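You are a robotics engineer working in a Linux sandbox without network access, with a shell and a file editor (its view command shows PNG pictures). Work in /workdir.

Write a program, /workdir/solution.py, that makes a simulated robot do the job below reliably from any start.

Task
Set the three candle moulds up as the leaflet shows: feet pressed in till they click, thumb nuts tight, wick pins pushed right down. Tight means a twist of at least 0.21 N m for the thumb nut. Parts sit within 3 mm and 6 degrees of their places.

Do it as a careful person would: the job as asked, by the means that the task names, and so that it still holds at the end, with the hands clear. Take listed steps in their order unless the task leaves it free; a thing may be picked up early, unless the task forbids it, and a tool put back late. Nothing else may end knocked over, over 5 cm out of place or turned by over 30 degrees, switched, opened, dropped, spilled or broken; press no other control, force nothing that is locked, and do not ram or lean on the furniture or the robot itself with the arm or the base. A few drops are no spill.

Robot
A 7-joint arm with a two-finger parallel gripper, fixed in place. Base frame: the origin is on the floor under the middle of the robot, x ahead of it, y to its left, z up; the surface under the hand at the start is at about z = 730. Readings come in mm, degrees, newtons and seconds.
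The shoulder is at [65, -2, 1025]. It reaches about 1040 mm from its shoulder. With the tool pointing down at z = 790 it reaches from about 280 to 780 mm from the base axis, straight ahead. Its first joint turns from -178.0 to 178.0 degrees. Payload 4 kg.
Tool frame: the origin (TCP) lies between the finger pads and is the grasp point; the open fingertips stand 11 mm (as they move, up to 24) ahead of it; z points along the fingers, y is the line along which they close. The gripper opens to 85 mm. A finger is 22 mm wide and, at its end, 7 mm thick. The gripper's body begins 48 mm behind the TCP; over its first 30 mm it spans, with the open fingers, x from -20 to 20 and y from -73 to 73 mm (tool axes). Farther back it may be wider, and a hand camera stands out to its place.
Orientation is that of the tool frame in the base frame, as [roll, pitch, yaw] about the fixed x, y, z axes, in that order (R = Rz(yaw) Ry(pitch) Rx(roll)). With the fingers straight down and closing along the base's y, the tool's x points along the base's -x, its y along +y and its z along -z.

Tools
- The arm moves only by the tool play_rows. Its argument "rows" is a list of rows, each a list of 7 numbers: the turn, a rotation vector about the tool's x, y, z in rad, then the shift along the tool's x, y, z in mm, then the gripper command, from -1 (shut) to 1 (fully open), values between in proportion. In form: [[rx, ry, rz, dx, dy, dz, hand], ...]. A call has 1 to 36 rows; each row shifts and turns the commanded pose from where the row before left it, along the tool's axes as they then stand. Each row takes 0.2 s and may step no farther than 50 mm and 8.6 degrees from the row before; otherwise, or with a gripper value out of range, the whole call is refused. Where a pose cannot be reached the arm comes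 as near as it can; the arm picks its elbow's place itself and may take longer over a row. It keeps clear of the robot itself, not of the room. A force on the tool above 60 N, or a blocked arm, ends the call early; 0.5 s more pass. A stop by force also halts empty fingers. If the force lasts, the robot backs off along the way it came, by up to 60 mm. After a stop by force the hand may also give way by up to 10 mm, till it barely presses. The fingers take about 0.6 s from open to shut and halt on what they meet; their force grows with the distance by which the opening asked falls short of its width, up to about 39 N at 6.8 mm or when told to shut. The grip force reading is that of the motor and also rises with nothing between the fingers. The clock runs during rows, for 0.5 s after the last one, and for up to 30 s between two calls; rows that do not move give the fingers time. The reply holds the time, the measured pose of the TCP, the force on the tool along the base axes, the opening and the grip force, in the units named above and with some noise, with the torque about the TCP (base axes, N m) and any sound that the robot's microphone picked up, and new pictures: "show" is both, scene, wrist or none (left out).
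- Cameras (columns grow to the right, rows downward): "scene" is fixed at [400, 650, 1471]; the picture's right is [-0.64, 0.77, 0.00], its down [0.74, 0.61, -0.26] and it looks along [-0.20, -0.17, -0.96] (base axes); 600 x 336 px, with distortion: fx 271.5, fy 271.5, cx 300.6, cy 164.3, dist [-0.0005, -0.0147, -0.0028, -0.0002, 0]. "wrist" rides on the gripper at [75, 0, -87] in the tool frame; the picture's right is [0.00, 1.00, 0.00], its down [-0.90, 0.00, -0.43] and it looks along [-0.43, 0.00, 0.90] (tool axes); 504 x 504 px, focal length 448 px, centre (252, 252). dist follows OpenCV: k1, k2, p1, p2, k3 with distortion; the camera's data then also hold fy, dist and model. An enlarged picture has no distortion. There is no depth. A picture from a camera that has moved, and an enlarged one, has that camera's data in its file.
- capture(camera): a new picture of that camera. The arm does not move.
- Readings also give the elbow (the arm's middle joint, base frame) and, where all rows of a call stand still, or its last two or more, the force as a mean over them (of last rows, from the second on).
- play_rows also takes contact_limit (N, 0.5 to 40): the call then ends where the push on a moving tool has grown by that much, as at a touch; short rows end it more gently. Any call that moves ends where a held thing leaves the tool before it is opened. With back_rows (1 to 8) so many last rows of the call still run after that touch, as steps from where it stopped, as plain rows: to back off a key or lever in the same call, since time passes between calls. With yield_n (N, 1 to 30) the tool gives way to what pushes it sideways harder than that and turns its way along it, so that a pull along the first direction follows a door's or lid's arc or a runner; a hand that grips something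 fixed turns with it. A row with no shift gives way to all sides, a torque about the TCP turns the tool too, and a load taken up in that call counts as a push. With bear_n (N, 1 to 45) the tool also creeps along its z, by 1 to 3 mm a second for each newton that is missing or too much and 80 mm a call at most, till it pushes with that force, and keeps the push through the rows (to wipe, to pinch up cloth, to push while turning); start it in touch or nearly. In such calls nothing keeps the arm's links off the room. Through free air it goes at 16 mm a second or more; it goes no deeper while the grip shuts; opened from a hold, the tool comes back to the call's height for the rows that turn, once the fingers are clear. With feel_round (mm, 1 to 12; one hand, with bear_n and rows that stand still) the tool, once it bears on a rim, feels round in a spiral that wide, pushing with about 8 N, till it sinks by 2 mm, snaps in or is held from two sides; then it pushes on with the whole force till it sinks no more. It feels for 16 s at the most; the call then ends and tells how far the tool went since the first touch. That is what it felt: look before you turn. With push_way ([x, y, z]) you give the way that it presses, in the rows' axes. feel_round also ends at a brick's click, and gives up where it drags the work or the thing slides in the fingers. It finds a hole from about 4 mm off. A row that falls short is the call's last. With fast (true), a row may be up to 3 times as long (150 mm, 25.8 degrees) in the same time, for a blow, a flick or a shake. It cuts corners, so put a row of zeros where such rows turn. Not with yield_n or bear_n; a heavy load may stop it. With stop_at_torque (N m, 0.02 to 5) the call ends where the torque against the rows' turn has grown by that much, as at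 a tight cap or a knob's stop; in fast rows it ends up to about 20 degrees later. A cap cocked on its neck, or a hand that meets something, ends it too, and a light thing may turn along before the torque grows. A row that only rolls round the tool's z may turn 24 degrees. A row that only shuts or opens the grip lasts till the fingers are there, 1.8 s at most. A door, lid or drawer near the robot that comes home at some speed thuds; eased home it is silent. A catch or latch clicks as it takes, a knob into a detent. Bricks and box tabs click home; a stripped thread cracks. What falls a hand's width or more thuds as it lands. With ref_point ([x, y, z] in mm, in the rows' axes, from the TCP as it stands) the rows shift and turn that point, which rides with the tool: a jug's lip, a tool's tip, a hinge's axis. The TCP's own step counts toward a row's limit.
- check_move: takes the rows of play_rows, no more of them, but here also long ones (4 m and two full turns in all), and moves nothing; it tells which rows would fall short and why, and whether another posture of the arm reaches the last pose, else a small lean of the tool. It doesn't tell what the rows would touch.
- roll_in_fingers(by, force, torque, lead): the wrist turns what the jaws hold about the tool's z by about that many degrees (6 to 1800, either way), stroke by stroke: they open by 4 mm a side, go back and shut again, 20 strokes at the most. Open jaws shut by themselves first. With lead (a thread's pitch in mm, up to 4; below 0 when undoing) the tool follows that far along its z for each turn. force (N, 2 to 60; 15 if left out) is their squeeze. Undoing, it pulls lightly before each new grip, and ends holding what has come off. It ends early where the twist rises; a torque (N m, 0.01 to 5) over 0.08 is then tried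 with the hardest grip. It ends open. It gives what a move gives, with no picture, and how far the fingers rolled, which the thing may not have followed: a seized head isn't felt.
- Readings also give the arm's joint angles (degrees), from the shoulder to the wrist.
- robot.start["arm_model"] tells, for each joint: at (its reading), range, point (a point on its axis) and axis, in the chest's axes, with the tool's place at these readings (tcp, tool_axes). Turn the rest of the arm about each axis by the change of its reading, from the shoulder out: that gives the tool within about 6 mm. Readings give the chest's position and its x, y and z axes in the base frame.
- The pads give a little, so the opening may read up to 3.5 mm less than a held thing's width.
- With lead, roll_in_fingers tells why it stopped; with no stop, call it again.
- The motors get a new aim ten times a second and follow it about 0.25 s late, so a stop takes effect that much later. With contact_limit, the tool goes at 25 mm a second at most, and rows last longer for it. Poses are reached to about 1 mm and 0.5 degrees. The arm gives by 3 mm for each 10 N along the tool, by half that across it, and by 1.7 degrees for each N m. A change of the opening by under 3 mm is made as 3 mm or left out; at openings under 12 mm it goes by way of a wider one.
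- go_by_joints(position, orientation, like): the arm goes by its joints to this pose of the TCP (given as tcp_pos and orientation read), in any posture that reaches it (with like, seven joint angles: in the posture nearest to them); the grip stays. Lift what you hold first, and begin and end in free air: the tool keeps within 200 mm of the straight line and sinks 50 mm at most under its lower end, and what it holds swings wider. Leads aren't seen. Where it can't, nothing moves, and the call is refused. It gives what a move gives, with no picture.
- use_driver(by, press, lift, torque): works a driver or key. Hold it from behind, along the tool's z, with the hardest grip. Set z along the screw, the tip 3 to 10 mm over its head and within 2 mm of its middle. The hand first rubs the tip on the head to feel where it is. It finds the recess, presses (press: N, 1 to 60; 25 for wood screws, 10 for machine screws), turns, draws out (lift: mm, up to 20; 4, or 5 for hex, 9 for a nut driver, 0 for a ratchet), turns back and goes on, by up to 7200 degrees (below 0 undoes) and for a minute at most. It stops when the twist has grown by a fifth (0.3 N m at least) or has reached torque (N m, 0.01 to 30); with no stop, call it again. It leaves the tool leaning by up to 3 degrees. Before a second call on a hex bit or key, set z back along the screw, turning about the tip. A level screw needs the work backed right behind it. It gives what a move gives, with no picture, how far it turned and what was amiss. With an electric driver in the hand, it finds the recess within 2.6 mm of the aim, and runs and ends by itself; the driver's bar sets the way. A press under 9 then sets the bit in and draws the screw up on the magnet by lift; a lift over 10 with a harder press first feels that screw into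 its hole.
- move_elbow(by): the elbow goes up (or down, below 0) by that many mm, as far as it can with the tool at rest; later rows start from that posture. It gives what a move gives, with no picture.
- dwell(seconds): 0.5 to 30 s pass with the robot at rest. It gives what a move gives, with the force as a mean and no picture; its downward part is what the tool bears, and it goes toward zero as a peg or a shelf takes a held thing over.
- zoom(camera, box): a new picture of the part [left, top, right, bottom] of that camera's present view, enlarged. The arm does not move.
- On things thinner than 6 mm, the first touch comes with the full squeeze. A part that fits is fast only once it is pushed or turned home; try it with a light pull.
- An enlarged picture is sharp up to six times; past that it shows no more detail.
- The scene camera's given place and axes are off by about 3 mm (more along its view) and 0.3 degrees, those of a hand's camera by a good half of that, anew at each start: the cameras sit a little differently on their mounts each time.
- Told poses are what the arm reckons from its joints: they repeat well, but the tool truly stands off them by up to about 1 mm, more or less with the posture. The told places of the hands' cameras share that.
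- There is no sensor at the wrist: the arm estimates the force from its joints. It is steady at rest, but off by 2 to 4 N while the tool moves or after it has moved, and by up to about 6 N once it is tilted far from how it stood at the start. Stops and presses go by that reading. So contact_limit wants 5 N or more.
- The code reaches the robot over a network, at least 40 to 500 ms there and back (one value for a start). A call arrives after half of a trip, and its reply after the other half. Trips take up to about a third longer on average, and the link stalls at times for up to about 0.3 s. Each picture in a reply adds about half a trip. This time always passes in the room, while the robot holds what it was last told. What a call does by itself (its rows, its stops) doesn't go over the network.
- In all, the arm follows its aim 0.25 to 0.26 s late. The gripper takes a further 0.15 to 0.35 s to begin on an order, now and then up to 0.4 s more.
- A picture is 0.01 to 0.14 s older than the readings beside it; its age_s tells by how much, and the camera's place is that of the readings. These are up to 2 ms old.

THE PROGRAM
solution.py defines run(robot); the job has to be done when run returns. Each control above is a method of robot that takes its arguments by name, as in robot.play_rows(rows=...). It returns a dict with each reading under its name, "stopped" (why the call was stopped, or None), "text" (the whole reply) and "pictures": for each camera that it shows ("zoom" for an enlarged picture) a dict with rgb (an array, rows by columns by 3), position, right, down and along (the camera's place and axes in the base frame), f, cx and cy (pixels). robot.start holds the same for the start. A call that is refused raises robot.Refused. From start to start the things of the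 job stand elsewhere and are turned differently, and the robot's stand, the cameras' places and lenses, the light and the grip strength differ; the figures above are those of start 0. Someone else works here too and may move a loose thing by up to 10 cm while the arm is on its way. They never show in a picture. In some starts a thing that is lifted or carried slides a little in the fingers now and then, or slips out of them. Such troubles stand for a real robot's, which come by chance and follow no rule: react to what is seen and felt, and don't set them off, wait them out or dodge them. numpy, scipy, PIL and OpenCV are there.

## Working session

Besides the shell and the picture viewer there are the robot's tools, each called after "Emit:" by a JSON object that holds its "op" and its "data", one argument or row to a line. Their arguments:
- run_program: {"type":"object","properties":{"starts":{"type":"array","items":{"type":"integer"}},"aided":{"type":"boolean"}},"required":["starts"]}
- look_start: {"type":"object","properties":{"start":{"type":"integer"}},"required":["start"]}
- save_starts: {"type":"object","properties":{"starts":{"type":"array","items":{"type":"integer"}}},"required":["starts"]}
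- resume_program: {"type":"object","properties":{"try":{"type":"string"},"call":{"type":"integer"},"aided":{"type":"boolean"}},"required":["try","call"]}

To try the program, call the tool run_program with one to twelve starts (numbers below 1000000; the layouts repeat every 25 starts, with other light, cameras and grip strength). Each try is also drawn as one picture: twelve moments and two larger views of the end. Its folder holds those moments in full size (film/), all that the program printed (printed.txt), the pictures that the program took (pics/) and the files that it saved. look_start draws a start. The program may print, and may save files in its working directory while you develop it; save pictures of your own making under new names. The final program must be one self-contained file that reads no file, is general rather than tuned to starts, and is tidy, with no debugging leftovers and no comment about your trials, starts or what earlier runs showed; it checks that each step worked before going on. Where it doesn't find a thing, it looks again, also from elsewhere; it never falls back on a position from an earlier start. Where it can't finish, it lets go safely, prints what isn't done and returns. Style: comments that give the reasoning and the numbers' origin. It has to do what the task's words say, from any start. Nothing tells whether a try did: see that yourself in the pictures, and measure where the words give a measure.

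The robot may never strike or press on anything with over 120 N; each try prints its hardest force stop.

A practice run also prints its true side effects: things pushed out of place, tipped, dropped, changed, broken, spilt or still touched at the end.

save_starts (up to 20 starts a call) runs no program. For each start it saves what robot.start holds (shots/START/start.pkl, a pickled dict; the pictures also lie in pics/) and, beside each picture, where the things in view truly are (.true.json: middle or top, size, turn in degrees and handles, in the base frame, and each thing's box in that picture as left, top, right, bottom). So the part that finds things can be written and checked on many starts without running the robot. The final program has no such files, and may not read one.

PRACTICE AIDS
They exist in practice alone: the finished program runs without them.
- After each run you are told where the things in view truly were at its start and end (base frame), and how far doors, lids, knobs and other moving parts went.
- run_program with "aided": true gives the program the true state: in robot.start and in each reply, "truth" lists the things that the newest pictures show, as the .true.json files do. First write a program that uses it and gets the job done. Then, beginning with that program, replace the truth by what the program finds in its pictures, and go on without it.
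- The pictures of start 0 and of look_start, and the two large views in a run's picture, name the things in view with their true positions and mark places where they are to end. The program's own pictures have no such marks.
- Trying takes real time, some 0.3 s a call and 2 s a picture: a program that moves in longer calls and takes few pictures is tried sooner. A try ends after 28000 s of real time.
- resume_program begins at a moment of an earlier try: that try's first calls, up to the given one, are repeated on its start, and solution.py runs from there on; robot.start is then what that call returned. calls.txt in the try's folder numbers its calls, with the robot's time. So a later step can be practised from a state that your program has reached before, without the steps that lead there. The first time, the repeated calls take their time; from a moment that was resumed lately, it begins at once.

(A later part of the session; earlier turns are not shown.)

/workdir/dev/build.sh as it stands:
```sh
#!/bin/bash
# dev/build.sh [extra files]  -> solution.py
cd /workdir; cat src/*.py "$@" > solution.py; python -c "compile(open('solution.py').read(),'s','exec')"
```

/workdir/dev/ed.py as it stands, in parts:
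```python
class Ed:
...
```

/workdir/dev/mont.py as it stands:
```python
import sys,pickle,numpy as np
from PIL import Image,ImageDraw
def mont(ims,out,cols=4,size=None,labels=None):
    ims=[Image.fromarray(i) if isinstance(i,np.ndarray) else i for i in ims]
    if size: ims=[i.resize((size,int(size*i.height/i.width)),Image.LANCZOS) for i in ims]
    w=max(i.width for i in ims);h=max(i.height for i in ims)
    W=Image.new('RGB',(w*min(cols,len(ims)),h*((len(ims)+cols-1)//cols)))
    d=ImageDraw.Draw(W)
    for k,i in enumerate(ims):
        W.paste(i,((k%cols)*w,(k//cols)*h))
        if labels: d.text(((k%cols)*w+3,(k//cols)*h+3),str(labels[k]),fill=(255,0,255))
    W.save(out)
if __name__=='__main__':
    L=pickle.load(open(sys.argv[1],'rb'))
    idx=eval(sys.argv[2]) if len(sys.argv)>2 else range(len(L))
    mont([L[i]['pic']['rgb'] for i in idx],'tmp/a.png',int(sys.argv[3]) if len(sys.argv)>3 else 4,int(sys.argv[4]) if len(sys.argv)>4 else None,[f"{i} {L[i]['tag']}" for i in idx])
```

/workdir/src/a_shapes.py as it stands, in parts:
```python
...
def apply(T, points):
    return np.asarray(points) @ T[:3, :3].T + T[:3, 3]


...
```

```bash
cd /workdir && cat src/f_job.py | sed -n 330,640p
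```

```text
    def sight(self):
        """Measures the held part and its place in one picture, so that the camera's errors cancel.

        Returns the frame in which the place is given. A pin's hole is small, and is in the bridge,
        which has play on the posts; so it is measured itself, in an enlarged picture as well.
        """
        arm, scene = self.arm, self.scene
        views = [arm.look()]
        if self.held.kind == "pin":
            views.append(arm.look(apply(arm.tool @ self.in_hand, -4 * UP)))
        self.measure_held(views)
        self.measure_plate(views[:1])
        if self.held.kind != "pin":
            return scene.plate
        bridge, = scene.of_kind("bridge")
        bridge.T = fit(BRIDGE, bridge.T, views, (1, 1, 0.3, 0.01, 0.01, 1))
        return bridge.like(bridge.T, scene.plate) @ inverse(bridge.place)

    def put_in(self, part):
        """Lowers the held part into its place, as far as it goes with a light push, and lets go."""
        arm, scene = self.arm, self.scene
        spot = self.hover(scene.places(part), part.entry - part.rest + 32)
        place = inverse(scene.plate) @ shifted(spot, -part.rest * UP)
        # A pin that is held may jam at its foot's hole; let go there, it finds its own way in.
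        enough = 25 if part.kind == "pin" else part.rest + 2
        for _ in range(4):
            for heights in ((24, 18, 13), (10, 7, 4.5, 2)):
                goal = self.sight() @ place @ inverse(self.in_hand)
                arm.glide(shifted(goal, part.entry * UP), heights)
                self.check()
            # The arm gives by 3 mm for each 10 N, so the moves aim well below the place.
            aim = self.lowest(goal) if part.kind == "foot" else -10
            for limit in (6, 14):
                arm.shift((goal[2, 3] + aim - arm.tool[2, 3]) * UP, step=2, contact_limit=limit)
                height = arm.tool[2, 3] - goal[2, 3]
                if not enough < height < part.entry - 1:
                    break
            if height <= enough and arm.width > part.width - 6:
                return self.let_go()
            arm.shift((part.entry + 30 - height) * UP, step=10)
            self.check()
        raise Trouble(f"the {part.name} doesn't go in")

    def lowest(self, goal):
        """How far above goal the hand has to stop, to keep 3 mm from a seat's rim and the posts."""
        room, boxes = Room(self.scene, self.held), hand_boxes(self.arm.width)
        return next((height for height in np.arange(0, self.held.rest, 0.5)
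                     if min(room.gaps(shifted(goal, height * UP), boxes)) >= 3), self.held.rest)

    def inspect(self, part):
        """Measures a part on the plate from where the hand is. Returns how much too high it is."""
        scene = self.scene
        scene.mark(part, False)
        view = self.arm.look()
        view.cover = np.r_[view.hand, apply(part.T, part.shape.faces)]
        try:
            self.measure_plate([view])
        finally:
            scene.mark(part, part.fast)
        place = scene.plate @ part.place
        # It may have stayed where it was let go, or have dropped from there.
        guesses = [pose([*place[:2, 3], z], part.T[:3, :3])
                   for z in np.arange(max(part.T[2, 3], place[2, 3]), place[2, 3] - 1.5, -2.5)]
        views = self.behind_others([view], part)
        share, T = refit(part.shape, guesses[0], views, lambda: guesses[1:], 1,
                         (1, 1, 3, 2, 2, 0.01 if part.sides == ROUND else 8))
        if share < 0.45 or not scene.accept(part, T):
            raise Trouble(f"the {part.name} doesn't sit in its place")
        return T[2, 3] - place[2, 3]

    def press(self, part, opening, forces):
        """Presses on a part's top with the fingertips, harder each time, till it clicks.

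        Returns how far above its place the part was felt to stand.
        """
        arm, scene = self.arm, self.scene
        above = part.T[2, 3] - (scene.plate @ part.place)[2, 3]
        arm.grip(opening)
        G = pose((part.shape.high[2] + fingertip(opening)) * UP, DOWN)
        spots = [shifted(part.T @ spin, -above * UP) for spin in part.turns]
        spot = Room(scene, part).best_spot(G, max(opening - PLAY, 0), spots, above + 10)[1]
        if spot is None:
            raise Trouble(f"there is no room to press the {part.name}")
        goal = spot @ G
        self.travel(shifted(goal, (above + 22) * UP))
        arm.glide(goal, above + np.array([14, 9, 5]))
        for force in forces:
            arm.shift((goal[2, 3] - 5 - force - arm.tool[2, 3]) * UP, step=2, contact_limit=force)
            if "snap" in arm.sounds:
                break
        height = arm.tool[2, 3] - goal[2, 3]
        part.T = shifted(part.T, (max(height, 0) - above) * UP)
        arm.retreat(50)
        arm.grip(part.width + PLAY)
        return height

    def install(self, part):
        """One try at getting a part from where it lies into its place."""
        for _ in range(6):
            spots = self.take(part)
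            if spots is None:
                break
            self.set_down(spots)
        else:
            raise Trouble(f"the {part.name} doesn't stand up")
        self.put_in(part)
        self.inspect(part)

    def seat(self, part):
        """Presses a foot in till it clicks, or a pin right down, or runs a nut down its thread."""
        arm, scene = self.arm, self.scene
        if part.kind == "foot":
            # It clicks at about 20 N. The fingertips stand on its top ring, 12 mm from its axis.
            for _ in range(3):
                if not part.fast and "snap" not in arm.sounds:
                    self.press(part, 24, (15, 25, 33))
                part.fast = part.fast or "snap" in arm.sounds
                arm.sounds.clear()
                self.inspect(part)
                if part.fast:
                    return
            raise Trouble(f"the {part.name} doesn't click")
        if part.kind == "pin":
            # The pads give by about 1 mm. A pin that isn't felt at all is not in its hole.
            if not any(-2.5 < self.press(part, 0, (force,)) < 1 for force in (12, 25)):
                scene.mark(part, False)
                raise Trouble("the wick pin doesn't go right down")
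            scene.mark(part, True)
        if part.kind == "nut":
            self.run_down(part)

    # The thumb nuts -----------------------------------------------------------------------------

    def over_nut(self, nut):
        """Brings the open hand upright over a nut on its post. Returns the gap under the nut."""
        arm = self.arm
        upright = turn(2, heading(nut.T[:3, 3] - SHOULDER)) @ DOWN
        goal = pose(nut.T[:3, 3] + (NUT_BITE + fingertip(nut.width) + 20) * UP, upright)
        arm.grip(nut.width + PLAY + 6)
        self.travel(goal)
        return self.inspect(nut)

    def turn_nut(self, nut, angle, torque):
        """Turns the nut under the hand on by this angle. Returns whether this twist came first."""
        arm = self.arm
        yaw = heading(arm.tool[:3, 0])
        yaw += (heading(nut.T[:3, 0]) - yaw + 15) % 30 - 15     # facing two of its twelve sides
        bite = nut.gap + NUT_BITE + fingertip(nut.width)
        goal = pose(apply(self.scene.plate @ nut.place, bite * UP), turn(2, yaw) @ DOWN)
        arm.glide(goal, (14, 9, 4, 0))
        self.check()
        nut.fast = True
        angle, reached = arm.screw(angle, torque)
        down = angle / 360 * THREAD_LEAD
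        nut.gap, nut.T = nut.gap - down, nut.T @ pose(-down * UP, turn(2, -angle))
        arm.grip(nut.width + PLAY + 6)
        arm.retreat(20)
        return reached

    def run_down(self, nut):
        """Runs a nut down with a light grip, till it all but touches the bridge.

        Counted turns give the gap to 0.1 mm. A picture is only good to 1 mm, but shows whether the
        nut has followed the fingers.
        """
        for _ in range(8):
            seen = self.over_nut(nut)
            if abs(seen - nut.gap) > 1.6:
                nut.gap = seen - 0.5    # better to stop too soon
            if nut.gap < 0.25:
                return
            angle = min((nut.gap - 0.1) / THREAD_LEAD * 360, 750)   # one call does no more
            if self.turn_nut(nut, angle, 0.08) and nut.gap < 1.6:
                nut.gap = 0.0
                return
        raise Trouble("the thumb nut doesn't run down its thread")

    def tighten(self):
        """Tightens the nuts alternately, a twelfth of a turn at a time, till each was tight twice.

        They have to go down evenly. The bridge is a lever on the outer tubes: a nut that is ahead
        lifts the far end nine times as much, and then tips its tube and foot out of their seat.
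        """
        nuts = self.scene.of_kind("nut")
        for _ in range(36):
            nut, other = sorted(nuts, key=lambda nut: (nut.firm, -nut.gap))
            if nut.firm == 2:
                return
            self.over_nut(nut)
            if self.turn_nut(nut, 30, TIGHT):
                nut.firm += 1
            else:   # the bridge may have settled, so the other nut has to be tried again as well
                nut.firm, other.firm = 0, min(other.firm, 1)
        raise Trouble("a thumb nut doesn't get tight")

    # The whole ----------------------------------------------------------------------------------

    def recover(self, part, trouble):
        """Gets the hand free and empty after a mishap, and finds out where things are now."""
        arm, scene = self.arm, self.scene
        part.mishaps += 1
        if isinstance(trouble, Cornered):
            with suppress(Trouble):
                self.push_out(part)
        where = None if part.T is None else apply(part.T, part.hold)
        if self.held:
            arm.grip(0)
            if arm.width < part.width - 6:
                self.held, where = None, arm.tool[:3, 3]
        if not self.held:
            arm.grip(max(arm.width, part.width + PLAY))
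            if arm.tool[2, 3] < 950:
                arm.retreat(40)
        if isinstance(trouble, PlateMoved):
            self.find_plate([scene.plate[:3, 3]] * 2)
        if self.held and part.kind != "pin":    # a fresh grip may help; a pin is best just kept
            self.put_aside()
        elif not self.held and not part.placed:
            if part.mishaps % 3 == 0 and part.T is not None:
                self.find_elsewhere(part)
            else:
                self.find_again(part, where)
            scene.accept(part, part.T)

    def attend_to(self, part, step):
        """Does a step, and tries again after mishaps. Returns whether it got done."""
        for _ in range(5):
            try:
                step()
                return True
            except (Trouble, self.arm.robot.Refused) as trouble:
                print(f"Trouble: {trouble}.")
                with suppress(Trouble, self.arm.robot.Refused):
                    self.recover(part, trouble)
        return False

    def finish(self, part):
        """Takes a part from whatever stage it is at to the end of its step."""
        if self.held:
            self.put_in(part)
            self.inspect(part)
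        elif not part.placed:
            if part.T is None:
                self.find_again(part, None)
            self.install(part)
        self.seat(part)

    def work(self):
        """Goes through the leaflet's steps, each only once the one before is complete."""
        scene = self.scene
        try:
            self.take_stock()
        except Trouble as trouble:
            print(f"Trouble: {trouble}.")
            self.take_stock()
        for kind in ("foot", "tube", "bridge", "nut", "pin"):
            parts = scene.of_kind(kind)
            for part in 2 * parts:      # one that can't be got at may be free after the others
                if not part.done and self.held in (None, part):
                    part.done = self.attend_to(part, partial(self.finish, part))
            if not all(part.done for part in parts):
                return
            if kind == "nut":
                self.tight = self.attend_to(parts[0], self.tighten)
                if not self.tight:
                    return

    def withdraw(self):
        """Sets down what the hand still holds, and raises it well above everything."""
        arm = self.arm
        if self.held:
            self.put_aside()
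        if self.held:
            arm.shift((TABLE_Z - arm.tool[2, 3]) * UP, step=5, contact_limit=5)
            self.let_go()
        arm.rise()


def run(robot):
    """Does the job as far as it can be done, and says what is left."""
    job = Job(robot)
    try:
        job.work()
    except Exception as trouble:    # whatever it was, the hand has to end up empty and clear
        print(f"Trouble: {trouble}.")
    with suppress(Trouble, robot.Refused):
        job.withdraw()
    names = Counter(part.name for part in job.scene.parts if not part.done)
    left = [f"{count} {name}{'s' * (count > 1)} to fit" for name, count in names.items()]
    left += [] if job.tight else ["the thumb nuts to tighten"]
    print(f"Not done. Still left: {', '.join(left)}." if left else "The moulds are set up.")
```

```bash
cd /workdir && cat src/d_scene.py
```

```text
# ------------------------------------------------------------------------------------------------
# The parts, the free space, and plans that keep to it
# ------------------------------------------------------------------------------------------------

PLAY = 10.0     # the fingers open this much wider than a part: 5 mm a side, for errors of about 1
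GATE = 60.0     # from this far back the camera sees a whole part, clear of the fingers
LIFT = 50.0     # draws a pin out of its holder, which is 40 mm high
ROOMY = 14.0    # the distance kept from things on the way
# What a plan costs at best (see Room.cost), as the fingertips come close to what a part goes on.
USUAL_COST = {"foot": 4, "tube": 3, "bridge": 10, "nut": 4, "pin": 20}
# The tilts at which a part rests. The hand turns it by 110 degrees at the most, so one that is
# upside down goes onto its side first; where there is no room for that, it is moved as it lies.
TILTS = {"foot": (0, 90, 180), "tube": (0, 90), "bridge": (0,), "nut": (0, 90, 180), "pin": (87,)}


class Grasp(NamedTuple):
    T: np.ndarray       # the tool's pose in the part's frame
    width: float
    pitch: float        # against the part's axis
    cost: float
    direct: bool        # whether the part can go into its place with it
    style: tuple        # the same for grasps that differ only by the part's symmetry


class Part:
    """A part of the set: how it looks, how it may be held, and where it belongs and was last seen.

    tint is its colour against the board's grey (see View.tint); bare metal has none. holds lists
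    pairs of a height on its axis that the pads cover, and how far past it the fingertips go. The
    deepest comes first and is much preferred, as a carried part may slide by some millimetres.
    The tool may pitch by up to lean against that axis while the part goes in. The part first
    touches its place, given in the plate's frame, at entry above its final height, and is let go
    at rest above it.
    """

    def __init__(self, name, shape, sides, width, tint, holds, lean, place, entry, rest=0.0):
        self.name, self.shape, self.sides, self.width = name, shape, sides, width
        self.kind = name.split()[-1]
        self.tint = tint and np.array(tint)
        self.holds, self.lean = holds, lean
        self.place, self.entry, self.rest = pose(place), entry, rest
        self.hold = holds[0][0] * UP
        self.box = np.c_[shape.low, shape.high][None]
        self.turns = [pose(axes=turn(2, yaw)) for yaw in np.arange(0, 360, 360 / min(sides, 16))]
        self.ends = [np.eye(4)]     # a tube and the bridge are the same upside down
        if self.kind in ("tube", "bridge"):
            self.ends.append(turned(np.eye(4), turn(0, 180), shape.middle))
        self.T = None
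        self.placed = self.done = False
        self.fast = False           # clicked in or on its thread: a pull would drag the plate along
        self.failed = []            # tool poses from which taking it has gone wrong
        self.mishaps = 0            # since it was last in the fingers
        self.doubted = []           # places where something else may have been taken for it
        self.moves = 0              # how often it has been set down for a better grip
        self.gap, self.firm = THREAD_RUN, 0     # a nut's way to go, and how often it felt tight

    def like(self, T, other):
        """The pose that looks the same as T and is turned least from the other one."""
        T = min((T @ end @ spin for end in self.ends for spin in self.turns),
                key=lambda A: turn_between(A, other))
        if self.sides == ROUND:
            T = pose(T[:3, 3], swing(other[:3, 2], T[:3, 2]) @ other[:3, :3])
        return T

    @cached_property
    def grasps(self):
        """All ways to bring the pads onto two opposite sides.

        Weak grasps are shallow, near a pad's edge, near the end of a side, or across corners. They
        are for parts that lie badly, and only serve to stand them up; but a pin can't stand, and
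        needs little grip.
        """
        sides = [(0, self.width, 0)]
        if self.sides == 6:
            sides.append((30, self.width / np.cos(np.radians(30)), 0))
        if self.sides <= 4:
            sides += [(0, self.width, way * self.shape.high[0] * 0.6) for way in (-1, 1)]
        grasps = []
        for (angle, width, along), pitch, (rank, (height, bite)), aside in itertools.product(
                sides, np.arange(-180, 180, 7.5), enumerate(self.holds), (0, -6, 6, -9, 9)):
            weak = (width != self.width) + (along != 0) + (bite < 4) + (aside / 6) ** 2
            shallow = rank * (0.5 if self.kind == "tube" else 4)    # a tube has length to spare
            direct = abs(pitch) <= self.lean and (not weak or self.kind == "pin")
            R = turn(2, angle) @ DOWN @ turn(1, pitch)
            T = pose([along, 0, height] + R @ [aside, 0, bite - fingertip(width)], R)
            grasps += [Grasp(spin @ T, width, pitch, shallow + 2 * weak, direct,
                             (angle, pitch, rank, aside, along)) for spin in self.turns]
        return grasps


def rested(part, R):
    """The part turned by R and touching the level z = 0, with its hold over the origin."""
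    return pose([*-(R @ part.hold)[:2], -(part.shape.cloud @ R[2]).min()], R)


def make_parts():
    """The parts in the leaflet's order."""
    red, blue, green = (0.9, -0.15), (-0.45, 0.45), (-0.55, -0.5)
    # Fingers that hold a foot deep can't follow it into its seat: it drops the last few mm.
    feet = [Part(f"{name} foot", foot_shape(sides, r), sides, 2 * r, tint,
                 [(11, 7), (12, 6), (14, 5), (16, 4.5)], 16, (x, 0, PLATE_THICK), SEAT_HIGH, 5.0)
            for (name, (sides, r, x)), tint in zip(MOULDS.items(), (red, blue, green))]
    tubes = [Part(f"{name} tube", tube_shape(sides, r), sides, 2 * r - 6, None,
                  [(60, 10), (68, 10), (48, 10)], 16, (x, 0, PLATE_THICK + FLANGE_HIGH),
                  FOOT_HIGH - FLANGE_HIGH)
             for name, (sides, r, x) in MOULDS.items()]
    bridge = Part("bridge", BRIDGE, 2, 24, (0.12, -0.2), [(8, 5), (10, 3), (11, 2)], 8,
                  (0, 0, BRIDGE_Z), POST_TOP - BRIDGE_Z)
    top = BRIDGE_Z + BRIDGE_THICK
    # A nut slides down its post till the thread takes it.
    nuts = [Part("thumb nut", NUT, 12, 29, (0.1, -0.45), [(10, 6.5), (11, 5), (11, 2.5)], 8,
                 (x, 0, top), POST_TOP - top, 6.8) for x in (-POST_X, POST_X)]
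    pins = [Part("wick pin", PIN, ROUND, 14.8, (0.2, -0.2), [(111, 7), (113, 6), (113, 3)], 45,
                 (x, 0, top - PIN_ROD), PIN_ROD, 4.0) for _, _, x in MOULDS.values()]
    return feet + tubes + [bridge] + nuts + pins


class Scene:
    """What is known to stand where."""

    def __init__(self):
        self.parts = make_parts()
        self.board = self.holder = self.plate = None
        self.grey = self.table_tint = None  # the tints of board and table, in this camera and light
        self.assembly = PLATE               # the plate with the parts that are on it
        self.clutter = np.zeros((0, 3))     # points on things that don't belong to the set

    def of_kind(self, kind):
        return [part for part in self.parts if part.kind == kind]

    def move_plate(self, plate):
        for part in self.parts:
            if part.placed:
                part.T = plate @ inverse(self.plate) @ part.T
        self.plate = plate

    def mark(self, part, placed):
        part.placed = placed
        self.assembly = joined([(PLATE, np.eye(4))] + [(p.shape, inverse(self.plate) @ p.T)
                                                       for p in self.parts if p.placed])

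    def accept(self, part, T):
        """Whether T is the part's place, or a little above it. If so, it now counts as placed."""
        place = part.like(self.plate @ part.place, T)
        *aside, above = apply(inverse(place) @ T, part.hold) - part.hold
        askew = part.kind != "nut" and turn_between(place, T) > 12
        # A nut that has sunk down its post without being turned is upside down.
        lowest = THREAD_RUN / 2 if part.kind == "nut" and not part.fast else -3
        if (askew or np.hypot(*aside) > 2.5 or angle_between(T[:3, 2], UP) > 7
                or not lowest < above < (27 if part.kind == "pin" else part.rest + 2.5)):
            return False
        part.T = levelled(T, place[2, 3] + (max(above, 0) if part.rest else 0))
        self.mark(part, True)
        return True

    def claim(self, part):
        """A part that was overlooked at first counts as clutter. Such a lone patch is forgotten."""
        away = cKDTree(apply(part.T, part.shape.cloud)[:, :2]).query(self.clutter[:, :2])[0]
        if not ((away > 20) & (away < 32)).any():
            self.clutter = self.clutter[away > 20]

    def places(self, part):
        """The poses in which a part may be let go."""
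        return [shifted(self.plate @ part.place @ spin, part.rest * UP) for spin in part.turns]

    def haunts(self, part):
        """Poses in which to look for a part first: the last one known, and the holder's holes."""
        poses = [] if part.T is None else [part.T]
        if part.kind == "pin":
            others = [pin.T for pin in self.of_kind("pin") if pin is not part and pin.T is not None]
            holes = [self.holder @ pose([x, 0, 0]) for x in HOLDER_HOLES]
            poses += [hole for hole in holes if all(distance(hole, T) > 20 for T in others)]
        return poses

    def things(self, without=None):
        things = [(PLATE, self.plate), (HOLDER, self.holder)]
        things += [(part.shape, part.T) for part in self.parts if part is not without]
        return [(shape, T) for shape, T in things if T is not None]

    def faces(self, without=None):
        return np.concatenate([apply(T, shape.faces) for shape, T in self.things(without)])

    def ground(self, points, border=0.0):
        """The height of the table, the board or the seats' rims under these points."""
        height = np.full(len(points), TABLE_Z)
        for T, half, high in ((self.board, BOARD_HALF, BOARD_THICK),
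                              (self.plate, PLATE_HALF, PLATE_THICK + SEAT_HIGH)):
            if T is not None:
                over = (abs(apply(inverse(T), points)[:, :2]) < half + border).all(axis=1)
                height[over] = T[2, 3] + high
        return height

    def tops(self, points, part):
        """The height at which a part would come to lie at these points, on whatever is there."""
        cloud = np.concatenate([apply(T, shape.cloud) for shape, T in self.things(part)
                                if shape is not PLATE])
        under = cKDTree(cloud[:, :2]).query_ball_point(points[:, :2], part.width / 3)
        return np.array([cloud[i, 2].max(initial=z) for i, z in zip(under, self.ground(points))])


class Room:
    """The free space, as it is with one part taken out."""

    def __init__(self, scene, without=None):
        self.scene = scene
        points = np.concatenate([apply(T, shape.cloud) for shape, T in scene.things(without)]
                                + [scene.clutter])
        self.points = points[points[:, 2] > scene.ground(points, 1) + 1]

    def gaps(self, T, boxes):
        """How far these boxes at T are above the ground, and from other things (30 mm at most)."""
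        corners = box_corners(boxes)
        edges = (corners[:, [0, 1, 2, 3, 0, 1, 4, 5]] + corners[:, [4, 5, 6, 7, 2, 3, 6, 7]]) / 2
        outer = apply(T, np.concatenate([corners, edges], axis=1).reshape(-1, 3))
        low, high = boxes[..., 0], boxes[..., 1]
        points = apply(inverse(T), self.points)
        near = ((points > low.min(axis=0) - 30) & (points < high.max(axis=0) + 30)).all(axis=1)
        outside = np.maximum(abs(points[near, None] - (low + high) / 2) - (high - low) / 2, 0)
        return ((outer[:, 2] - self.scene.ground(outer, 3)).min(),
                np.sqrt((outside ** 2).sum(axis=2).min(initial=30 ** 2)))

    def cost(self, T, width, rise, limit=np.inf):
        """How awkward it is to grip or let go at T; infinite where it would be over the limit.

        The open hand comes or goes along its axis, and the shut hand straight up by rise.
        """
        back = [backed(T, by) for by in (0, 20, 40, GATE)]
        raised = [shifted(T, height * UP) for height in np.arange(rise, 5, -25)]
        cost, least = max(map(strain, back + raised)), np.inf
        for A, opening in [(T, width)] + [(A, width + PLAY) for A in back] + [
                (A, width) for A in raised]:
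            if cost + 25 / least >= limit:
                return np.inf
            above, aside = self.gaps(A, hand_boxes(opening))
            if above < 1.5 or aside < 2:
                return np.inf
            least = min(least, aside)
        return cost + 25 / least

    def best_spot(self, G, width, spots, rise):
        """Of these poses for a part held with the tool at G, the handiest, after its cost."""
        best = np.inf, None
        for least, spot in sorted(((strain(spot @ G), spot) for spot in spots), key=first):
            if least + 25 / 30 >= best[0]:
                break
            best = min(best, (self.cost(spot @ G, width, rise, best[0]), spot), key=first)
        return best

    def free_spots(self, part, tilt=0):
        """Poses for a part on the roomiest few spots of the board within easy reach.

        A part that isn't upright has to lie so that the leaning hand can turn it further. It may
        drop the last 3 mm, since the fingers that turn a nut over stand out past it.
        """
        board = self.scene.board
        corners = apply(self.scene.plate, grid(np.eye(4), PLATE_HALF, 19.9))
        things = cKDTree(np.r_[self.points, corners][:, :2])
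        points = grid(shifted(board, BOARD_THICK * UP), BOARD_HALF - 50, 20)
        merit = (np.minimum(things.query(points[:, :2])[0], 90)
                 - abs(np.linalg.norm((points - SHOULDER)[:, :2], axis=1) - 460) / 8)
        resting = rested(part, turn(0, tilt))
        onward = [grasp for grasp in part.grasps if abs(abs(grasp.pitch) - tilt + 45) < 8
                  and abs((resting @ grasp.T)[2, 1]) < 0.01 and apply(
                      resting @ grasp.T, box_corners(hand_boxes(grasp.width)))[..., 2].min() > 1.5]
        onward = sorted(onward, key=lambda grasp: grasp.cost)[:4]
        spots = []
        while len(spots) < 60 and merit.max() > -np.inf:
            point = points[merit.argmax()]
            merit[np.linalg.norm(points - point, axis=1) < 35] = -np.inf
            for yaw in range(0, 360, 15):
                T = pose(point, board[:3, :3] @ turn(2, yaw)) @ resting
                cloud = apply(T, part.shape.cloud[::3])
                if (things.query(cloud[:, :2])[0].min() > 20
                        and (abs(apply(inverse(board), cloud)[:, :2]) < BOARD_HALF - 10).all()
                        and (not tilt or any(self.cost(T @ grasp.T, grasp.width, LIFT, 10) < np.inf
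                                             for grasp in onward))):
                    spots.append(T)
        return [shifted(T @ spin, 3 * UP) for T in spots for spin in part.turns] if tilt else spots

    def plan(self, part, spots, rise, direct):
        """The best way to take a part to one of these poses.

        Returns the cost of taking it, that of setting it down, the part's pose and the grasp.
        """
        options, poses = [], [part.T @ end for end in part.ends]
        if part.sides == ROUND and abs(part.T[2, 2]) < 0.5:     # rolled so that the pads are level
            poses = [T @ pose(axes=turn(2, heading(T[2]) + roll))
                     for T in poses for roll in (0, -7.5, 7.5)]
        for T, grasp in itertools.product(poses, part.grasps):
            tool = T @ grasp.T
            if (grasp.direct or not direct) and (least := strain(tool)) < np.inf:
                again = sum(turn_between(tool, other) < 25 for other in part.failed)
                options.append((least, grasp.cost + 3 * again, T, grasp))
        best, settings = (np.inf, 0, None, None), {}
        for least, extra, T, grasp in sorted(options, key=lambda option: sum(option[:2])):
            setting = settings.get(grasp.style, 25 / 30)
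            if least + extra + setting + 25 / 30 >= sum(best[:2]):
                continue
            taking = extra + self.cost(T @ grasp.T, grasp.width, LIFT,
                                       sum(best[:2]) - extra - setting)
            if taking < np.inf:
                if grasp.style not in settings:
                    settings[grasp.style] = self.best_spot(grasp.T, grasp.width, spots, rise)[0]
                best = min(best, (taking, settings[grasp.style], T, grasp),
                           key=lambda option: sum(option[:2]))
        return best

    def ways_out(self, part):
        """Straight ways along which a part can slide to more room, the best first."""
        scene, things, from_above = self.scene, cKDTree(self.points), cKDTree(self.points[:, :2])
        cloud, hold = apply(part.T, part.shape.cloud), apply(part.T, part.hold)

        def touching(way):
            return ((things.query(cloud + way, distance_upper_bound=3)[0] < 3)
                    | (cloud[:, 2] < scene.ground(cloud + way) - 2)).sum()

        def merit(way):
            return (min(from_above.query((hold + way)[:2])[0], 100) - np.linalg.norm(way) / 20
                    - max(np.linalg.norm((hold + way - SHOULDER)[:2]) - 560, 0) / 8)

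        # Pushed any way but along its length, a lying part would roll or swing round.
        axis, ways = part.T[:3, 0 if part.kind == "bridge" else 2], []
        for angle in (0, -12, 12, 180) if abs(axis[2]) < 0.5 else range(0, 360, 30):
            for way in np.outer(range(10, 330, 10), turn(2, heading(axis) + angle)[:, 0]):
                # It stays on its level, and away from the table's edge in front of the board.
                if (touching(way) > touching(0) + 3
                        or np.ptp(scene.ground(np.array([hold, hold + way]), -10)) > 1
                        or apply(inverse(scene.board), hold + way)[1] < 30 - BOARD_HALF[1]):
                    break
                ways.append(way)
        return sorted((way for way in ways if merit(way) > merit(0 * way) + 5), key=merit)[::-1]

    def plan_push(self, part):
        """Where to set the shut fingertips down behind a part, and the way to push it out.

        For a pin they come down over its rod, and catch its head by the shoulder.
        """
        pin, cloud = part.kind == "pin", apply(part.T, part.shape.cloud)
        tip = apply(part.T, part.hold if pin else part.shape.middle)
        tip[2] = tip[2] + 3 if pin else cloud[:, 2].min() + 6
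        body, boxes = Room(self.scene), hand_boxes(0)
        body.points = cloud[cloud[:, 2] > tip[2]]

        def cost(T):
            if (least := strain(T)) == np.inf:
                return least
            gap = min(min(self.gaps(backed(T, by), boxes)) for by in (0, 20, 40, GATE))
            return least + 25 / gap if gap > 2 else np.inf

        @cache
        def hands(angle):
            frame, found = pose(tip, turn(2, angle)), []
            for twist, askew, roll, pitch, aside in itertools.product(
                    range(0, 360, 90), (0, -25, 25), range(-24, 25, 8), range(-16, 17, 8),
                    (0, -8, 8)):
                R = turn(0, roll) @ turn(1, pitch) @ turn(2, twist + askew) @ DOWN
                T = backed(frame @ pose([0, aside, 0], R), fingertip(0))
                while strain(T) < np.inf and body.gaps(T, boxes)[1] < PLAY / 2:
                    T = shifted(T, -4 * frame[:3, 0])
                found.append((cost(T) + abs(askew) / 6 + abs(pitch) / 3 + abs(aside) / 3, T))
            return [T for least, T in sorted(found, key=first)[:12] if least < np.inf]

        for way in self.ways_out(part):
            for T in hands(round(heading(way))):
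                if all(cost(shifted(T, share * way)) < np.inf for share in np.linspace(1, 0, 16)):
                    return T, way
        raise Trouble(f"the {part.name} can't be pushed out")

    def route(self, start, roll, goal, opening, load=None):
        """The lowest way from start to goal that keeps clear: up, across and down.

        load is a held part's pose in the tool and its box. Each leg ends with a rest, since the
        arm follows a quarter of a second late and would cut the corner.
        """
        def gap(T):
            return min(*self.gaps(T, hand_boxes(opening)),
                       *(self.gaps(T @ load[0], load[1]) if load else [np.inf]))

        a, b = to_course(start, roll), to_course(goal)
        needs = min(gap(start) - 1, ROOMY), ROOMY, min(gap(goal) - 1, ROOMY)
        best = -np.inf, None
        for rise in range(0, 280, 15):
            top = max(a[2], b[2]) + rise
            corners = [a] + [within_reach(np.r_[c[:2], top, c[3:]]) for c in (a, b)] + [b]
            legs = [steps_between(p, q) for p, q in itertools.pairwise(corners)]
            spare = min(gap(T) - need for leg, need in zip(legs, needs) for T in leg)
            if spare > best[0]:
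                best = spare, [T for leg in legs for T in leg + leg[-1:]]
            if spare >= 0:
                break
        if best[0] < -ROOMY / 2:
            raise Trouble("no free way")
        return best[1]
```

```bash
cd /workdir && cat dev/ld.py && cat dev/vm.py && ls runs/061_start509 | head -30 && python dev/vm.py 2 700 61_509:40,41
```

```text
import sys,pickle,glob,time;sys.path.insert(0,'/workdir/dev')
from mont import mont
src=''.join(open(f).read() for f in sorted(glob.glob('/workdir/src/*.py')))
exec(compile(src,'src','exec'))
np.set_printoptions(precision=2,suppress=True,linewidth=180)
def load(s,run='009'):
    L=pickle.load(open(f'/workdir/runs/{run}_start{s}/log.pkl','rb'));T={}
    for e in L:
        for t in e['truth'] or []: T[(t['name'],tuple(t['centre']))]=t
    return L,list(T.values())
def draw(v,items,k=1):
    im=cv2.resize(v.rgb,None,fx=k,fy=k,interpolation=cv2.INTER_CUBIC)
    for sh,T in items:
        for p in outline(sh,T,v)[1]:
            cv2.circle(im,tuple(np.round(((p+.5)*k-.5)*16).astype(int)),10,(255,0,255),-1,cv2.LINE_AA,4)
    return im
def mk(e):
    v=View(e['pic']); tool=v.told@inverse(CAMERA); v.hand=v.cover=apply(tool,box_faces(hand_boxes(e['w'])[:8])); return v
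def base(s):
    L,T=load(s); t=[t for t in T if t['name']=='mould base plate'][0]
    P=pose([*t['centre'][:2],739],turn(2,t['yaw']))
    vs=[mk(e) for e in L if e['tag'] in('survey','cal')]
    P=fit(PLATE,P,vs,doubt=(8,8,3,.01,.01,5)); m,P=calibrate(vs,P)
    sc=Scene(); sc.plate=P; vs=vs[:8]
    sc.board=fit(BOARD,P@pose([0,-30,-9]),vs,FLAT,WIDE); sc.holder=sc.board@pose([0,134,9])
    g=grid(sc.board@pose(9*UP),BOARD_HALF-10,10)
    sc.grey=np.median(np.concatenate([pick_up(v.tint,v.project(g))[v.sees(g)] for v in vs]),axis=0)
    g=grid(sc.board,BOARD_HALF+30,10); g=g[sc.ground(g,8)==730]
    sc.table_tint=np.median(np.concatenate([pick_up(v.tint,v.project(g))[v.sees(g)] for v in vs]),axis=0)
    return sc,vs,T
def tname(t): return t['name'].replace('mould ','').replace('wick bridge','bridge')
def crops(shape,T,vs,half=60,k=3,about=None):
    out=[]
    for v in vs:
        c=apply(T,shape.middle if about is None else about)
        if not v.sees(c[None])[0]: continue
        im=cv2.resize(v.rgb,None,fx=k,fy=k,interpolation=cv2.INTER_CUBIC)
        _,px,n=outline(shape,T,v); off=edge_offsets(v,px,n,2) if len(px) else []
        for p,o in zip(px,off): cv2.circle(im,tuple(np.round(((p+.5)*k-.5)*16).astype(int)),14,(0,255,0) if abs(o)<1 else (255,0,0),-1,cv2.LINE_AA,4)
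        out.append(cv2.getRectSubPix(im,(2*half*k,2*half*k),tuple(map(float,v.project(c)*k))))
    return out
import json
from PIL import Image
def pics(run,w=85):
    out=[]
    for f in sorted(glob.glob(f'/workdir/runs/{run}/pics/*_wrist.json'))[1:]:
        j=json.load(open(f)); j['rgb']=np.array(Image.open(f[:-5]+'.png').convert('RGB'))
        out.append(mk(dict(pic=j,w=w)))
    return out
def ps(T):
    return None if T is None else f"{T[:3,3].round(1)} y{heading(T[:3,0]):.1f} t{angle_between(T[:3,2],UP):.1f}"
def state(f):
    st=pickle.load(open(glob.glob(f)[0],'rb')); sc=Scene()
    for k in ('plate','board','grey','table_tint','clutter'): setattr(sc,k,st[k])
    sc.holder=sc.board@pose(HOLDER_PLACE)
    for p,(T,pl) in zip(sc.parts,st['parts']): p.T,p.placed=T,pl
    sc.mark(sc.parts[0],sc.parts[0].placed)
    return sc,st
import re
def view_at(run,call,st=None):
    "the wrist view taken at (or last before) this call; .tool is the tool's pose"
    caps=[int(l.split()[0]) for l in open(f'runs/{run}/calls.txt') if 'capture' in l]
    k=max(i for i,c in enumerate(caps) if c<=call); f=sorted(glob.glob(f'runs/{run}/pics/*_wrist.json'),key=lambda f:int(f.split('/')[-1].split('_')[0]))[k-len(caps)]
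    w=[float(re.findall(r'\] ([\d.]+) \[',l)[-1]) for l in open(f'runs/{run}/arm.txt') if int(l.split()[0])<=caps[k]][-1]
    j=json.load(open(f)); j['rgb']=np.array(Image.open(f[:-5]+'.png').convert('RGB'))
    v=mk(dict(pic=j,w=w)); v.tool=v.told@inverse(CAMERA); v.w=w
    if st: v.camera=v.told@st['mount']
    return v
def events(run,word,name=None):
    "(call, line, part name, grasp style) of log lines with this word"
    cur=g=None
    for l in open(f'runs/{run}/log.txt'):
        if '==' in l: cur=re.search(r'== ([a-z -]+)',l)[1].strip()
        if ' grasp ' in l: g=tuple(map(float,re.search(r'\((.*?)\)',l)[1].split(',')))
        if f' {word} ' in l and (name is None or cur and name in cur): yield int(l.split()[0]),l,cur,g
def state_at(run,call):
    return state([f for f in sorted(glob.glob(f'runs/{run}/state_*')) if int(f.split('state_')[1][:4])<=call][-1])
RUNS=lambda pat='02[6-9]*': [d[5:] for d in sorted(glob.glob('runs/'+pat))]
"""vm.py cols size run:n,n run:n ... -> tmp/a.png"""
import sys,glob;sys.path.insert(0,'/workdir/dev')
from mont import *
fs=[]
for a in sys.argv[3:]:
    r,ns=a.split(':'); t,s=r.split('_')
    fs+=[glob.glob(f'/workdir/runs/{int(t):03d}_start{s}/v{int(n):03d}_*.jpg')[0] for n in ns.split(',')]
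mont([Image.open(f) for f in fs],'/workdir/tmp/a.png',int(sys.argv[1]),int(sys.argv[2]),[f.split('/')[-2][4:]+' '+f.split('/')[-1][:-4] for f in fs])
arm.txt
calls.txt
film
film.png
log.txt
pics
printed.txt
solution.py
state_0029_foot.pkl
state_0085_foot.pkl
state_0118_foot.pkl
state_0151_tube.pkl
state_0174_tube.pkl
state_0213_tube.pkl
state_0236_bridge.pkl
state_0260_nut.pkl
state_0415_nut.pkl
state_0471_nut.pkl
v001_gate.jpg
v002_near.jpg
v003_near.jpg
v004_gate.jpg
v005_held.jpg
v006_gate.jpg
v007_held.jpg
v008_held.jpg
v009_inspect.jpg
v010_inspect.jpg
v011_gate.jpg
v012_held.jpg
```

```bash
cd /workdir && cat dev/hooks.py && cat dev/faults.py tmp/drops.py && cat dev/resume.py
```

```text
# ---- dev hooks ----
import pickle, time, traceback
np.set_printoptions(precision=2, suppress=True, linewidth=200)
STD = ('clock','tcp_pos','orientation','wrist_force','moment','gripper_width','grip_force','joint angles','elbow','chest position','chest axes')
def draw(v, items, k=1):
    im = cv2.resize(v.rgb, None, fx=k, fy=k, interpolation=cv2.INTER_CUBIC)
    for sh, T in items:
        for p in outline(sh, T, v)[1]:
            cv2.circle(im, tuple(np.round(((p + .5) * k - .5) * 16).astype(int)), 10, (255, 0, 255), -1, cv2.LINE_AA, 4)
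    return im
_n = [0]; _J = [None]; _T0 = time.time()
def show(tag, v, items=()):
    _n[0] += 1
    cv2.imwrite(f'v{_n[0]:03d}_{tag}.jpg', draw(v, items)[..., ::-1]); return f'[v{_n[0]}]'
def ps(T):
    return None if T is None else f"{T[:3,3].round(1)} y{heading(T[:3,0]):.1f} t{angle_between(T[:3,2],UP):.1f}"
def log(*a):
    r = _J[0].arm.robot
    with open('log.txt', 'a') as f: print(f'{r.n:4d} {r.t:6.0f}', *a, file=f)
class Spy:
    def __init__(s, robot): s.r = robot; s.start = robot.start; s.Refused = robot.Refused; s.n = 0; s.t = 0; s.truth = {}
    def __getattr__(s, name):
        def call(**kw):
            r = getattr(s.r, name)(**kw); s.n += 1; s.t = r.get('clock', s.t)
            extra = [l[:150] for l in r['text'].split('\n') if l.split(':')[0] not in STD and "joints allow" not in l and not l.startswith(("mean force", "picture", "truth")) and l.strip()]
            if 'tcp_pos' in r and (extra or name == 'roll_in_fingers'):
                log('     *', name, {k: (round(v, 2) if isinstance(v, float) else v) for k, v in kw.items() if k != 'rows'}, r['tcp_pos'], 'F', r['wrist_force'], 'w', r['gripper_width'], extra)
            if 'tcp_pos' in r:
                with open('arm.txt', 'a') as f: print(s.n, name, len(kw.get('rows', [])), r['clock'], r['tcp_pos'], r['orientation'], r['wrist_force'], r['moment'], r['gripper_width'], r['joint angles'], r['stopped'], file=f)
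            return r
        return call
def _wrap(cls, name, after=None, before=None):
    old = getattr(cls, name)
    def new(self, *a, **k):
        if before: before(self, *a)
        r = old(self, *a, **k)
        if after: after(self, r, *a)
        return r
    setattr(cls, name, new)
_V = []
def _looked(arm, v, *a):
    _V.append(v); del _V[:-2]
_wrap(Arm, 'look', _looked)
_measure, _find_part, _find_flat = measure, find_part, find_flat
_in = [0]
def measure(part, T, views, scene):
    m, A = _measure(part, T, views, scene)
    if not _in[0]: log('  gate', part.name, round(m, 2), 'moved', (apply(A, part.hold) - apply(T, part.hold)).round(1), 'tilt', round(angle_between(A[:3, 2], UP), 1), show('gate', views[0], [(part.shape, A)]))
    return m, A
def find_part(part, views, scene, spots, guesses):
    _in[0] = 1; t = time.time(); F = _find_part(part, views, scene, spots, guesses); _in[0] = 0
    log('  find', part.name, len(views), [(round(float(m), 2), apply(T, part.shape.middle).round().astype(int).tolist(), round(angle_between(T[:3, 2], UP))) for m, T in F[:1 if F and F[0][0] > SURE else 4]], f'{time.time()-t:.0f}s', [show('near', v, [(part.shape, F[0][1])] if F else []) for v in views] if len(views) < 3 else '')
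    return F
def find_flat(shape, views, spots, yaws):
    m, T = _find_flat(shape, views, spots, yaws); log('  flat', round(m, 2), ps(T)); return m, T
def _dump(j, tag):
    sc = j.scene
    pickle.dump(dict(n=j.arm.robot.n, mount=j.arm.mount, offset=j.arm.offset, opening=j.arm.opening, sounds=j.arm.sounds, plate=sc.plate, board=sc.board, grey=sc.grey, table_tint=sc.table_tint, clutter=sc.clutter.astype(np.float32), parts=[(p.T, p.placed) for p in sc.parts], done=[p.done for p in sc.parts], more=[(p.gap, p.fast) for p in sc.parts], tight=j.tight), open(f'state_{j.arm.robot.n:04d}_{tag}.pkl', 'wb'))
def _saved(j, views):
    pickle.dump([(v.rgb, v.f, v.centre, v.told, v.hand) for v in views], open(f'views_{j.arm.robot.n:04d}.pkl', 'wb'))
_wrap(Job, 'survey', _saved)
_wrap(Job, 'take_stock', lambda j, r: log('stock', 'mount', j.arm.mount[:3, 3], ps(j.scene.plate), len(j.scene.clutter)))
_wrap(Job, 'attend_to', None, lambda j, p, s: (_dump(j, p.kind), log('==', p.name, ps(p.T), f'real {time.time()-_T0:.0f}s')))
_wrap(Job, 'choose', lambda j, r, p: log('  grasp', tuple(map(float, r[0].style)), 'staged' if r[1] else 'direct', 'lean', round(angle_between((p.T @ r[0].T)[:3, 2], -UP))))
_wrap(Job, 'take', lambda j, r, p: log('  took', j.arm.width))
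_wrap(Job, 'recover', None, lambda j, p, t: log('!! TROUBLE', repr(t), ' < '.join(f'{f.name}:{f.lineno}' for f in traceback.extract_tb(t.__traceback__)[::-1] if f.name != 'new')))
_mh = Job.measure_held
def _held(j, views):
    was = j.in_hand
    try: _mh(j, views)
    finally:
        T = j.arm.tool @ j.in_hand; covers = [v.cover for v in views]
        for v in views: v.cover = v.hand
        log('  held', np.round(agreement(j.held.shape, T, views), 2), 'slid', (apply(j.in_hand, j.held.hold) - apply(was, j.held.hold)).round(1), round(turn_between(was, j.in_hand), 1), [show('held', v, [(j.held.shape, T)]) for v in views])
        for v, c in zip(views, covers): v.cover = c
Job.measure_held = _held
_mp = Job.measure_plate
def _plate(j, views):
    was = j.scene.plate
    try: _mp(j, views)
    finally:
        a = agreement(j.scene.assembly, j.scene.plate, views)
        if a[0] < .62 or distance(was, j.scene.plate) > 1.2: log('  plate', np.round(a, 2), 'moved', (j.scene.plate - was)[:3, 3].round(1), show('plate', views[0], [(j.scene.assembly, j.scene.plate)]))
Job.measure_plate = _plate
_ins = Job.inspect
_rf = refit; _R = [None]
def refit(shape, T, views, *a, **k):
    r = _rf(shape, T, views, *a, **k); _R[0] = r; return r
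def _inspect(j, p):
    r = None
    try:
        r = _ins(j, p); return r
    finally:
        a, T = _R[0]; log('  inspect', r if r is None else round(r, 2), np.round(a, 2), ps(inverse(j.scene.plate @ p.place) @ T), show('inspect', _V[-1], [(p.shape, T)]))
_wrap(Job, 'press', lambda j, r, *a: log('  pressed', round(r, 2)))
Job.inspect = _inspect
_wrap(Arm, 'glide', lambda a, r, g, h: h[-1] < 3 and log('  glide miss', (a.tool - g)[:3, 3].round(2), round(turn_between(a.tool, g), 2)))
_init = Job.__init__
def _new(j, robot):
    _J[0] = j; _init(j, Spy(robot))
Job.__init__ = _new
_wrap(Job, 'turn_nut', lambda j, r, n, a, t: log('  turned', j.scene.parts.index(n), 'total', round((THREAD_RUN - n.gap) * 288), t, r))

# ---- dev: drops parts on purpose, to practise the recovery ----
_rng = [None]; _todo = {}
_travel = Job.travel
def _dropping(j, goal):
    part = j.held; a = j.arm
    if part is None: return _travel(j, goal)
    if _rng[0] is None:
        _rng[0] = g = np.random.default_rng(int(abs(j.arm.mount[0, 3]) * 1e6))
        for kind, p in DROPS.items():
            if g.random() < p: ps_ = j.scene.of_kind(kind); _todo[id(ps_[g.integers(len(ps_))])] = 1
    g = _rng[0]
    if _todo.pop(id(part), 0):
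        way = Room(j.scene, part).route(a.tool, a.roll, goal, a.width, (j.in_hand, part.box))
        k = 0 if g.random() < 0.3 else int(g.integers(1, max(2, min(len(way) - 2, 14))))
        if k: a.follow(way[:k])
        if part.kind not in ('pin', 'bridge'):
            a.line(turned(a.tool, turn([*g.normal(size=2), 0], g.uniform(0, 25)), a.tool[:3, 3]))
        log('## DROP', part.name, k, len(way), ps(a.tool @ j.in_hand))
        a.grip(a.width + 12); a.grip(0); j.check()
    return _travel(j, goal)
Job.travel = _dropping
DROPS = dict(foot=.7, tube=.6, bridge=.3, nut=.7, pin=.5)
DROPS = dict(foot=.2, tube=.2, bridge=.1, nut=1, pin=.7)
"""python dev/resume.py runs/NNN_startS/state_CCCC_kind.pkl [extra.py] -> dev build that resumes from that state"""
import sys,base64,zlib,subprocess,glob
b=base64.b64encode(zlib.compress(open(glob.glob(sys.argv[1])[0],'rb').read())).decode()
open('/workdir/tmp/resume_snip.py','w').write(f'''
import base64, zlib
def _resume(j):
    st = pickle.loads(zlib.decompress(base64.b64decode("{b}"))); sc = j.scene; a = j.arm
    for k in ('plate','board','grey','table_tint','clutter'): setattr(sc, k, st[k])
    sc.holder = sc.board @ pose(HOLDER_PLACE)
    for p, (T, pl), d in zip(sc.parts, st['parts'], st['done']): p.T, p.placed, p.done = T, pl, d
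    sc.mark(sc.parts[0], sc.parts[0].placed); j.tight = st['tight']
    for p, (g, f) in zip(sc.parts, st['more']): p.gap, p.fast, p.firm = g, f, 2 * st['tight']
    a.mount, a.offset, a.opening = st['mount'], st['offset'], st['opening']; a.tool = a.told @ a.offset; a.stopped = None
    a.robot.n = st['n']
Job.take_stock = _resume
''')
subprocess.run(['/workdir/dev/build.sh','dev/hooks.py','tmp/resume_snip.py']+sys.argv[2:])
```

View /workdir/tmp/a.png

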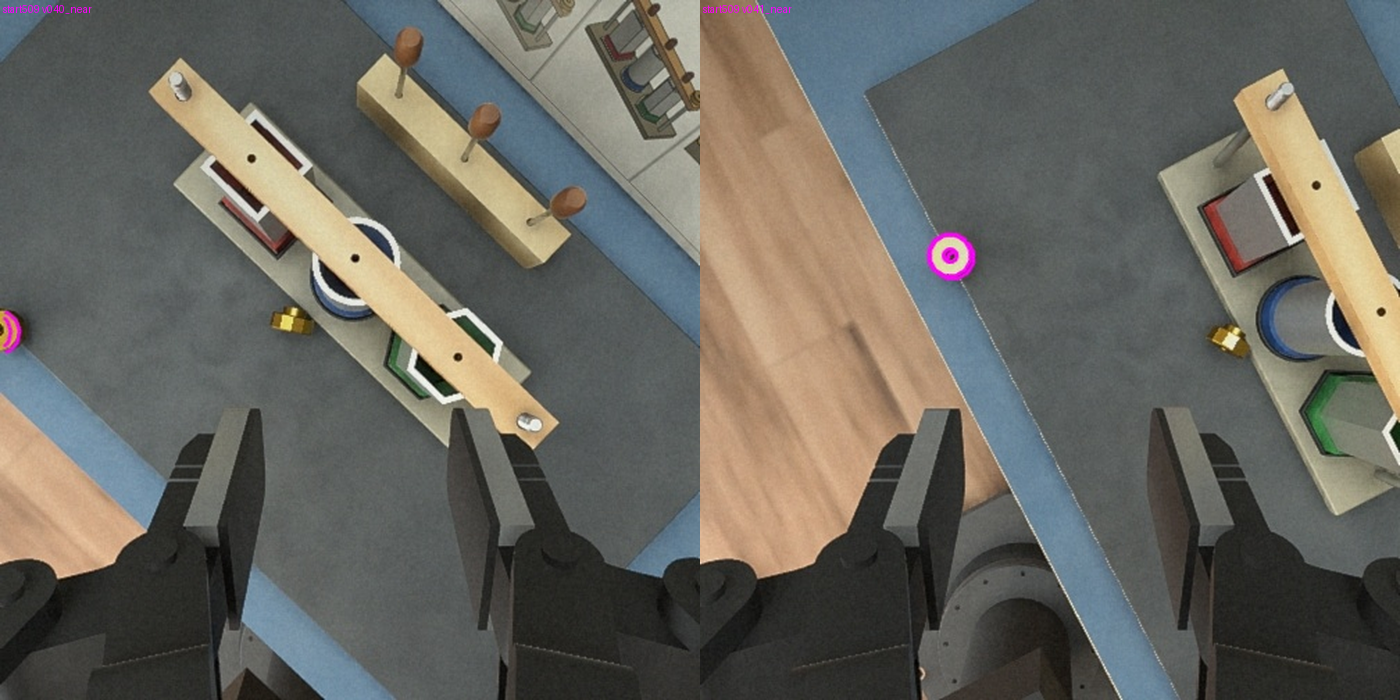

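```bash
cd /workdir && cat dev/ed.py && python - <<'E'
import sys; sys.path.insert(0,'dev')
from ed import Ed
with Ed('src/e_search.py') as r:
    r("""             if other is not part and other.T is not None] + part.doubted
""","""             if other is not part and other.T is not None]
""")
    r("""        middle = apply(T, shape.middle)
        taken = any(np.linalg.norm(middle - twin) < part.width / 2 for twin in twins)
""","""        middle = apply(T, shape.middle)
        taken, doubted = (any(np.hypot(*(middle - spot)[:2]) < part.width / 2 for spot in spots)
                          for spots in (twins, part.doubted))
""")
    r("""                - 0.2 * (taken + pale) - 0.1 * perched
""","""                - 0.5 * taken - 0.2 * (doubted + pale) - 0.1 * perched
""")
E
python dev/resume.py runs/061_start509/state_0471_nut.pkl; tail -3 runs/061_start509/calls.txt; sed -n 469,473p runs/061_start509/calls.txt
```

```text
class Ed:
    def __init__(s,p): s.p='/workdir/'+p; s.s=open(s.p).read()
    def __enter__(s): return s
    def __exit__(s,t,*a):
        if t is None: open(s.p,'w').write(s.s)
    def __call__(s,a,b):
        assert s.s.count(a)==1,(s.s.count(a),a); s.s=s.s.replace(a,b)
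    def span(s,a,b,new):
        assert s.s.count(a)==1,(s.s.count(a),a)
        i=s.s.index(a); j=s.s.index(b,i+len(a)) if b else len(s.s); s.s=s.s[:i]+new+s.s[j:]
619 1662.9 s play_rows
620 1663.3 s capture
621 1669.9 s play_rows
469 1144.7 s play_rows
470 1148.4 s play_rows
471 1148.9 s capture
472 1153.6 s play_rows
473 1154.0 s capture
```

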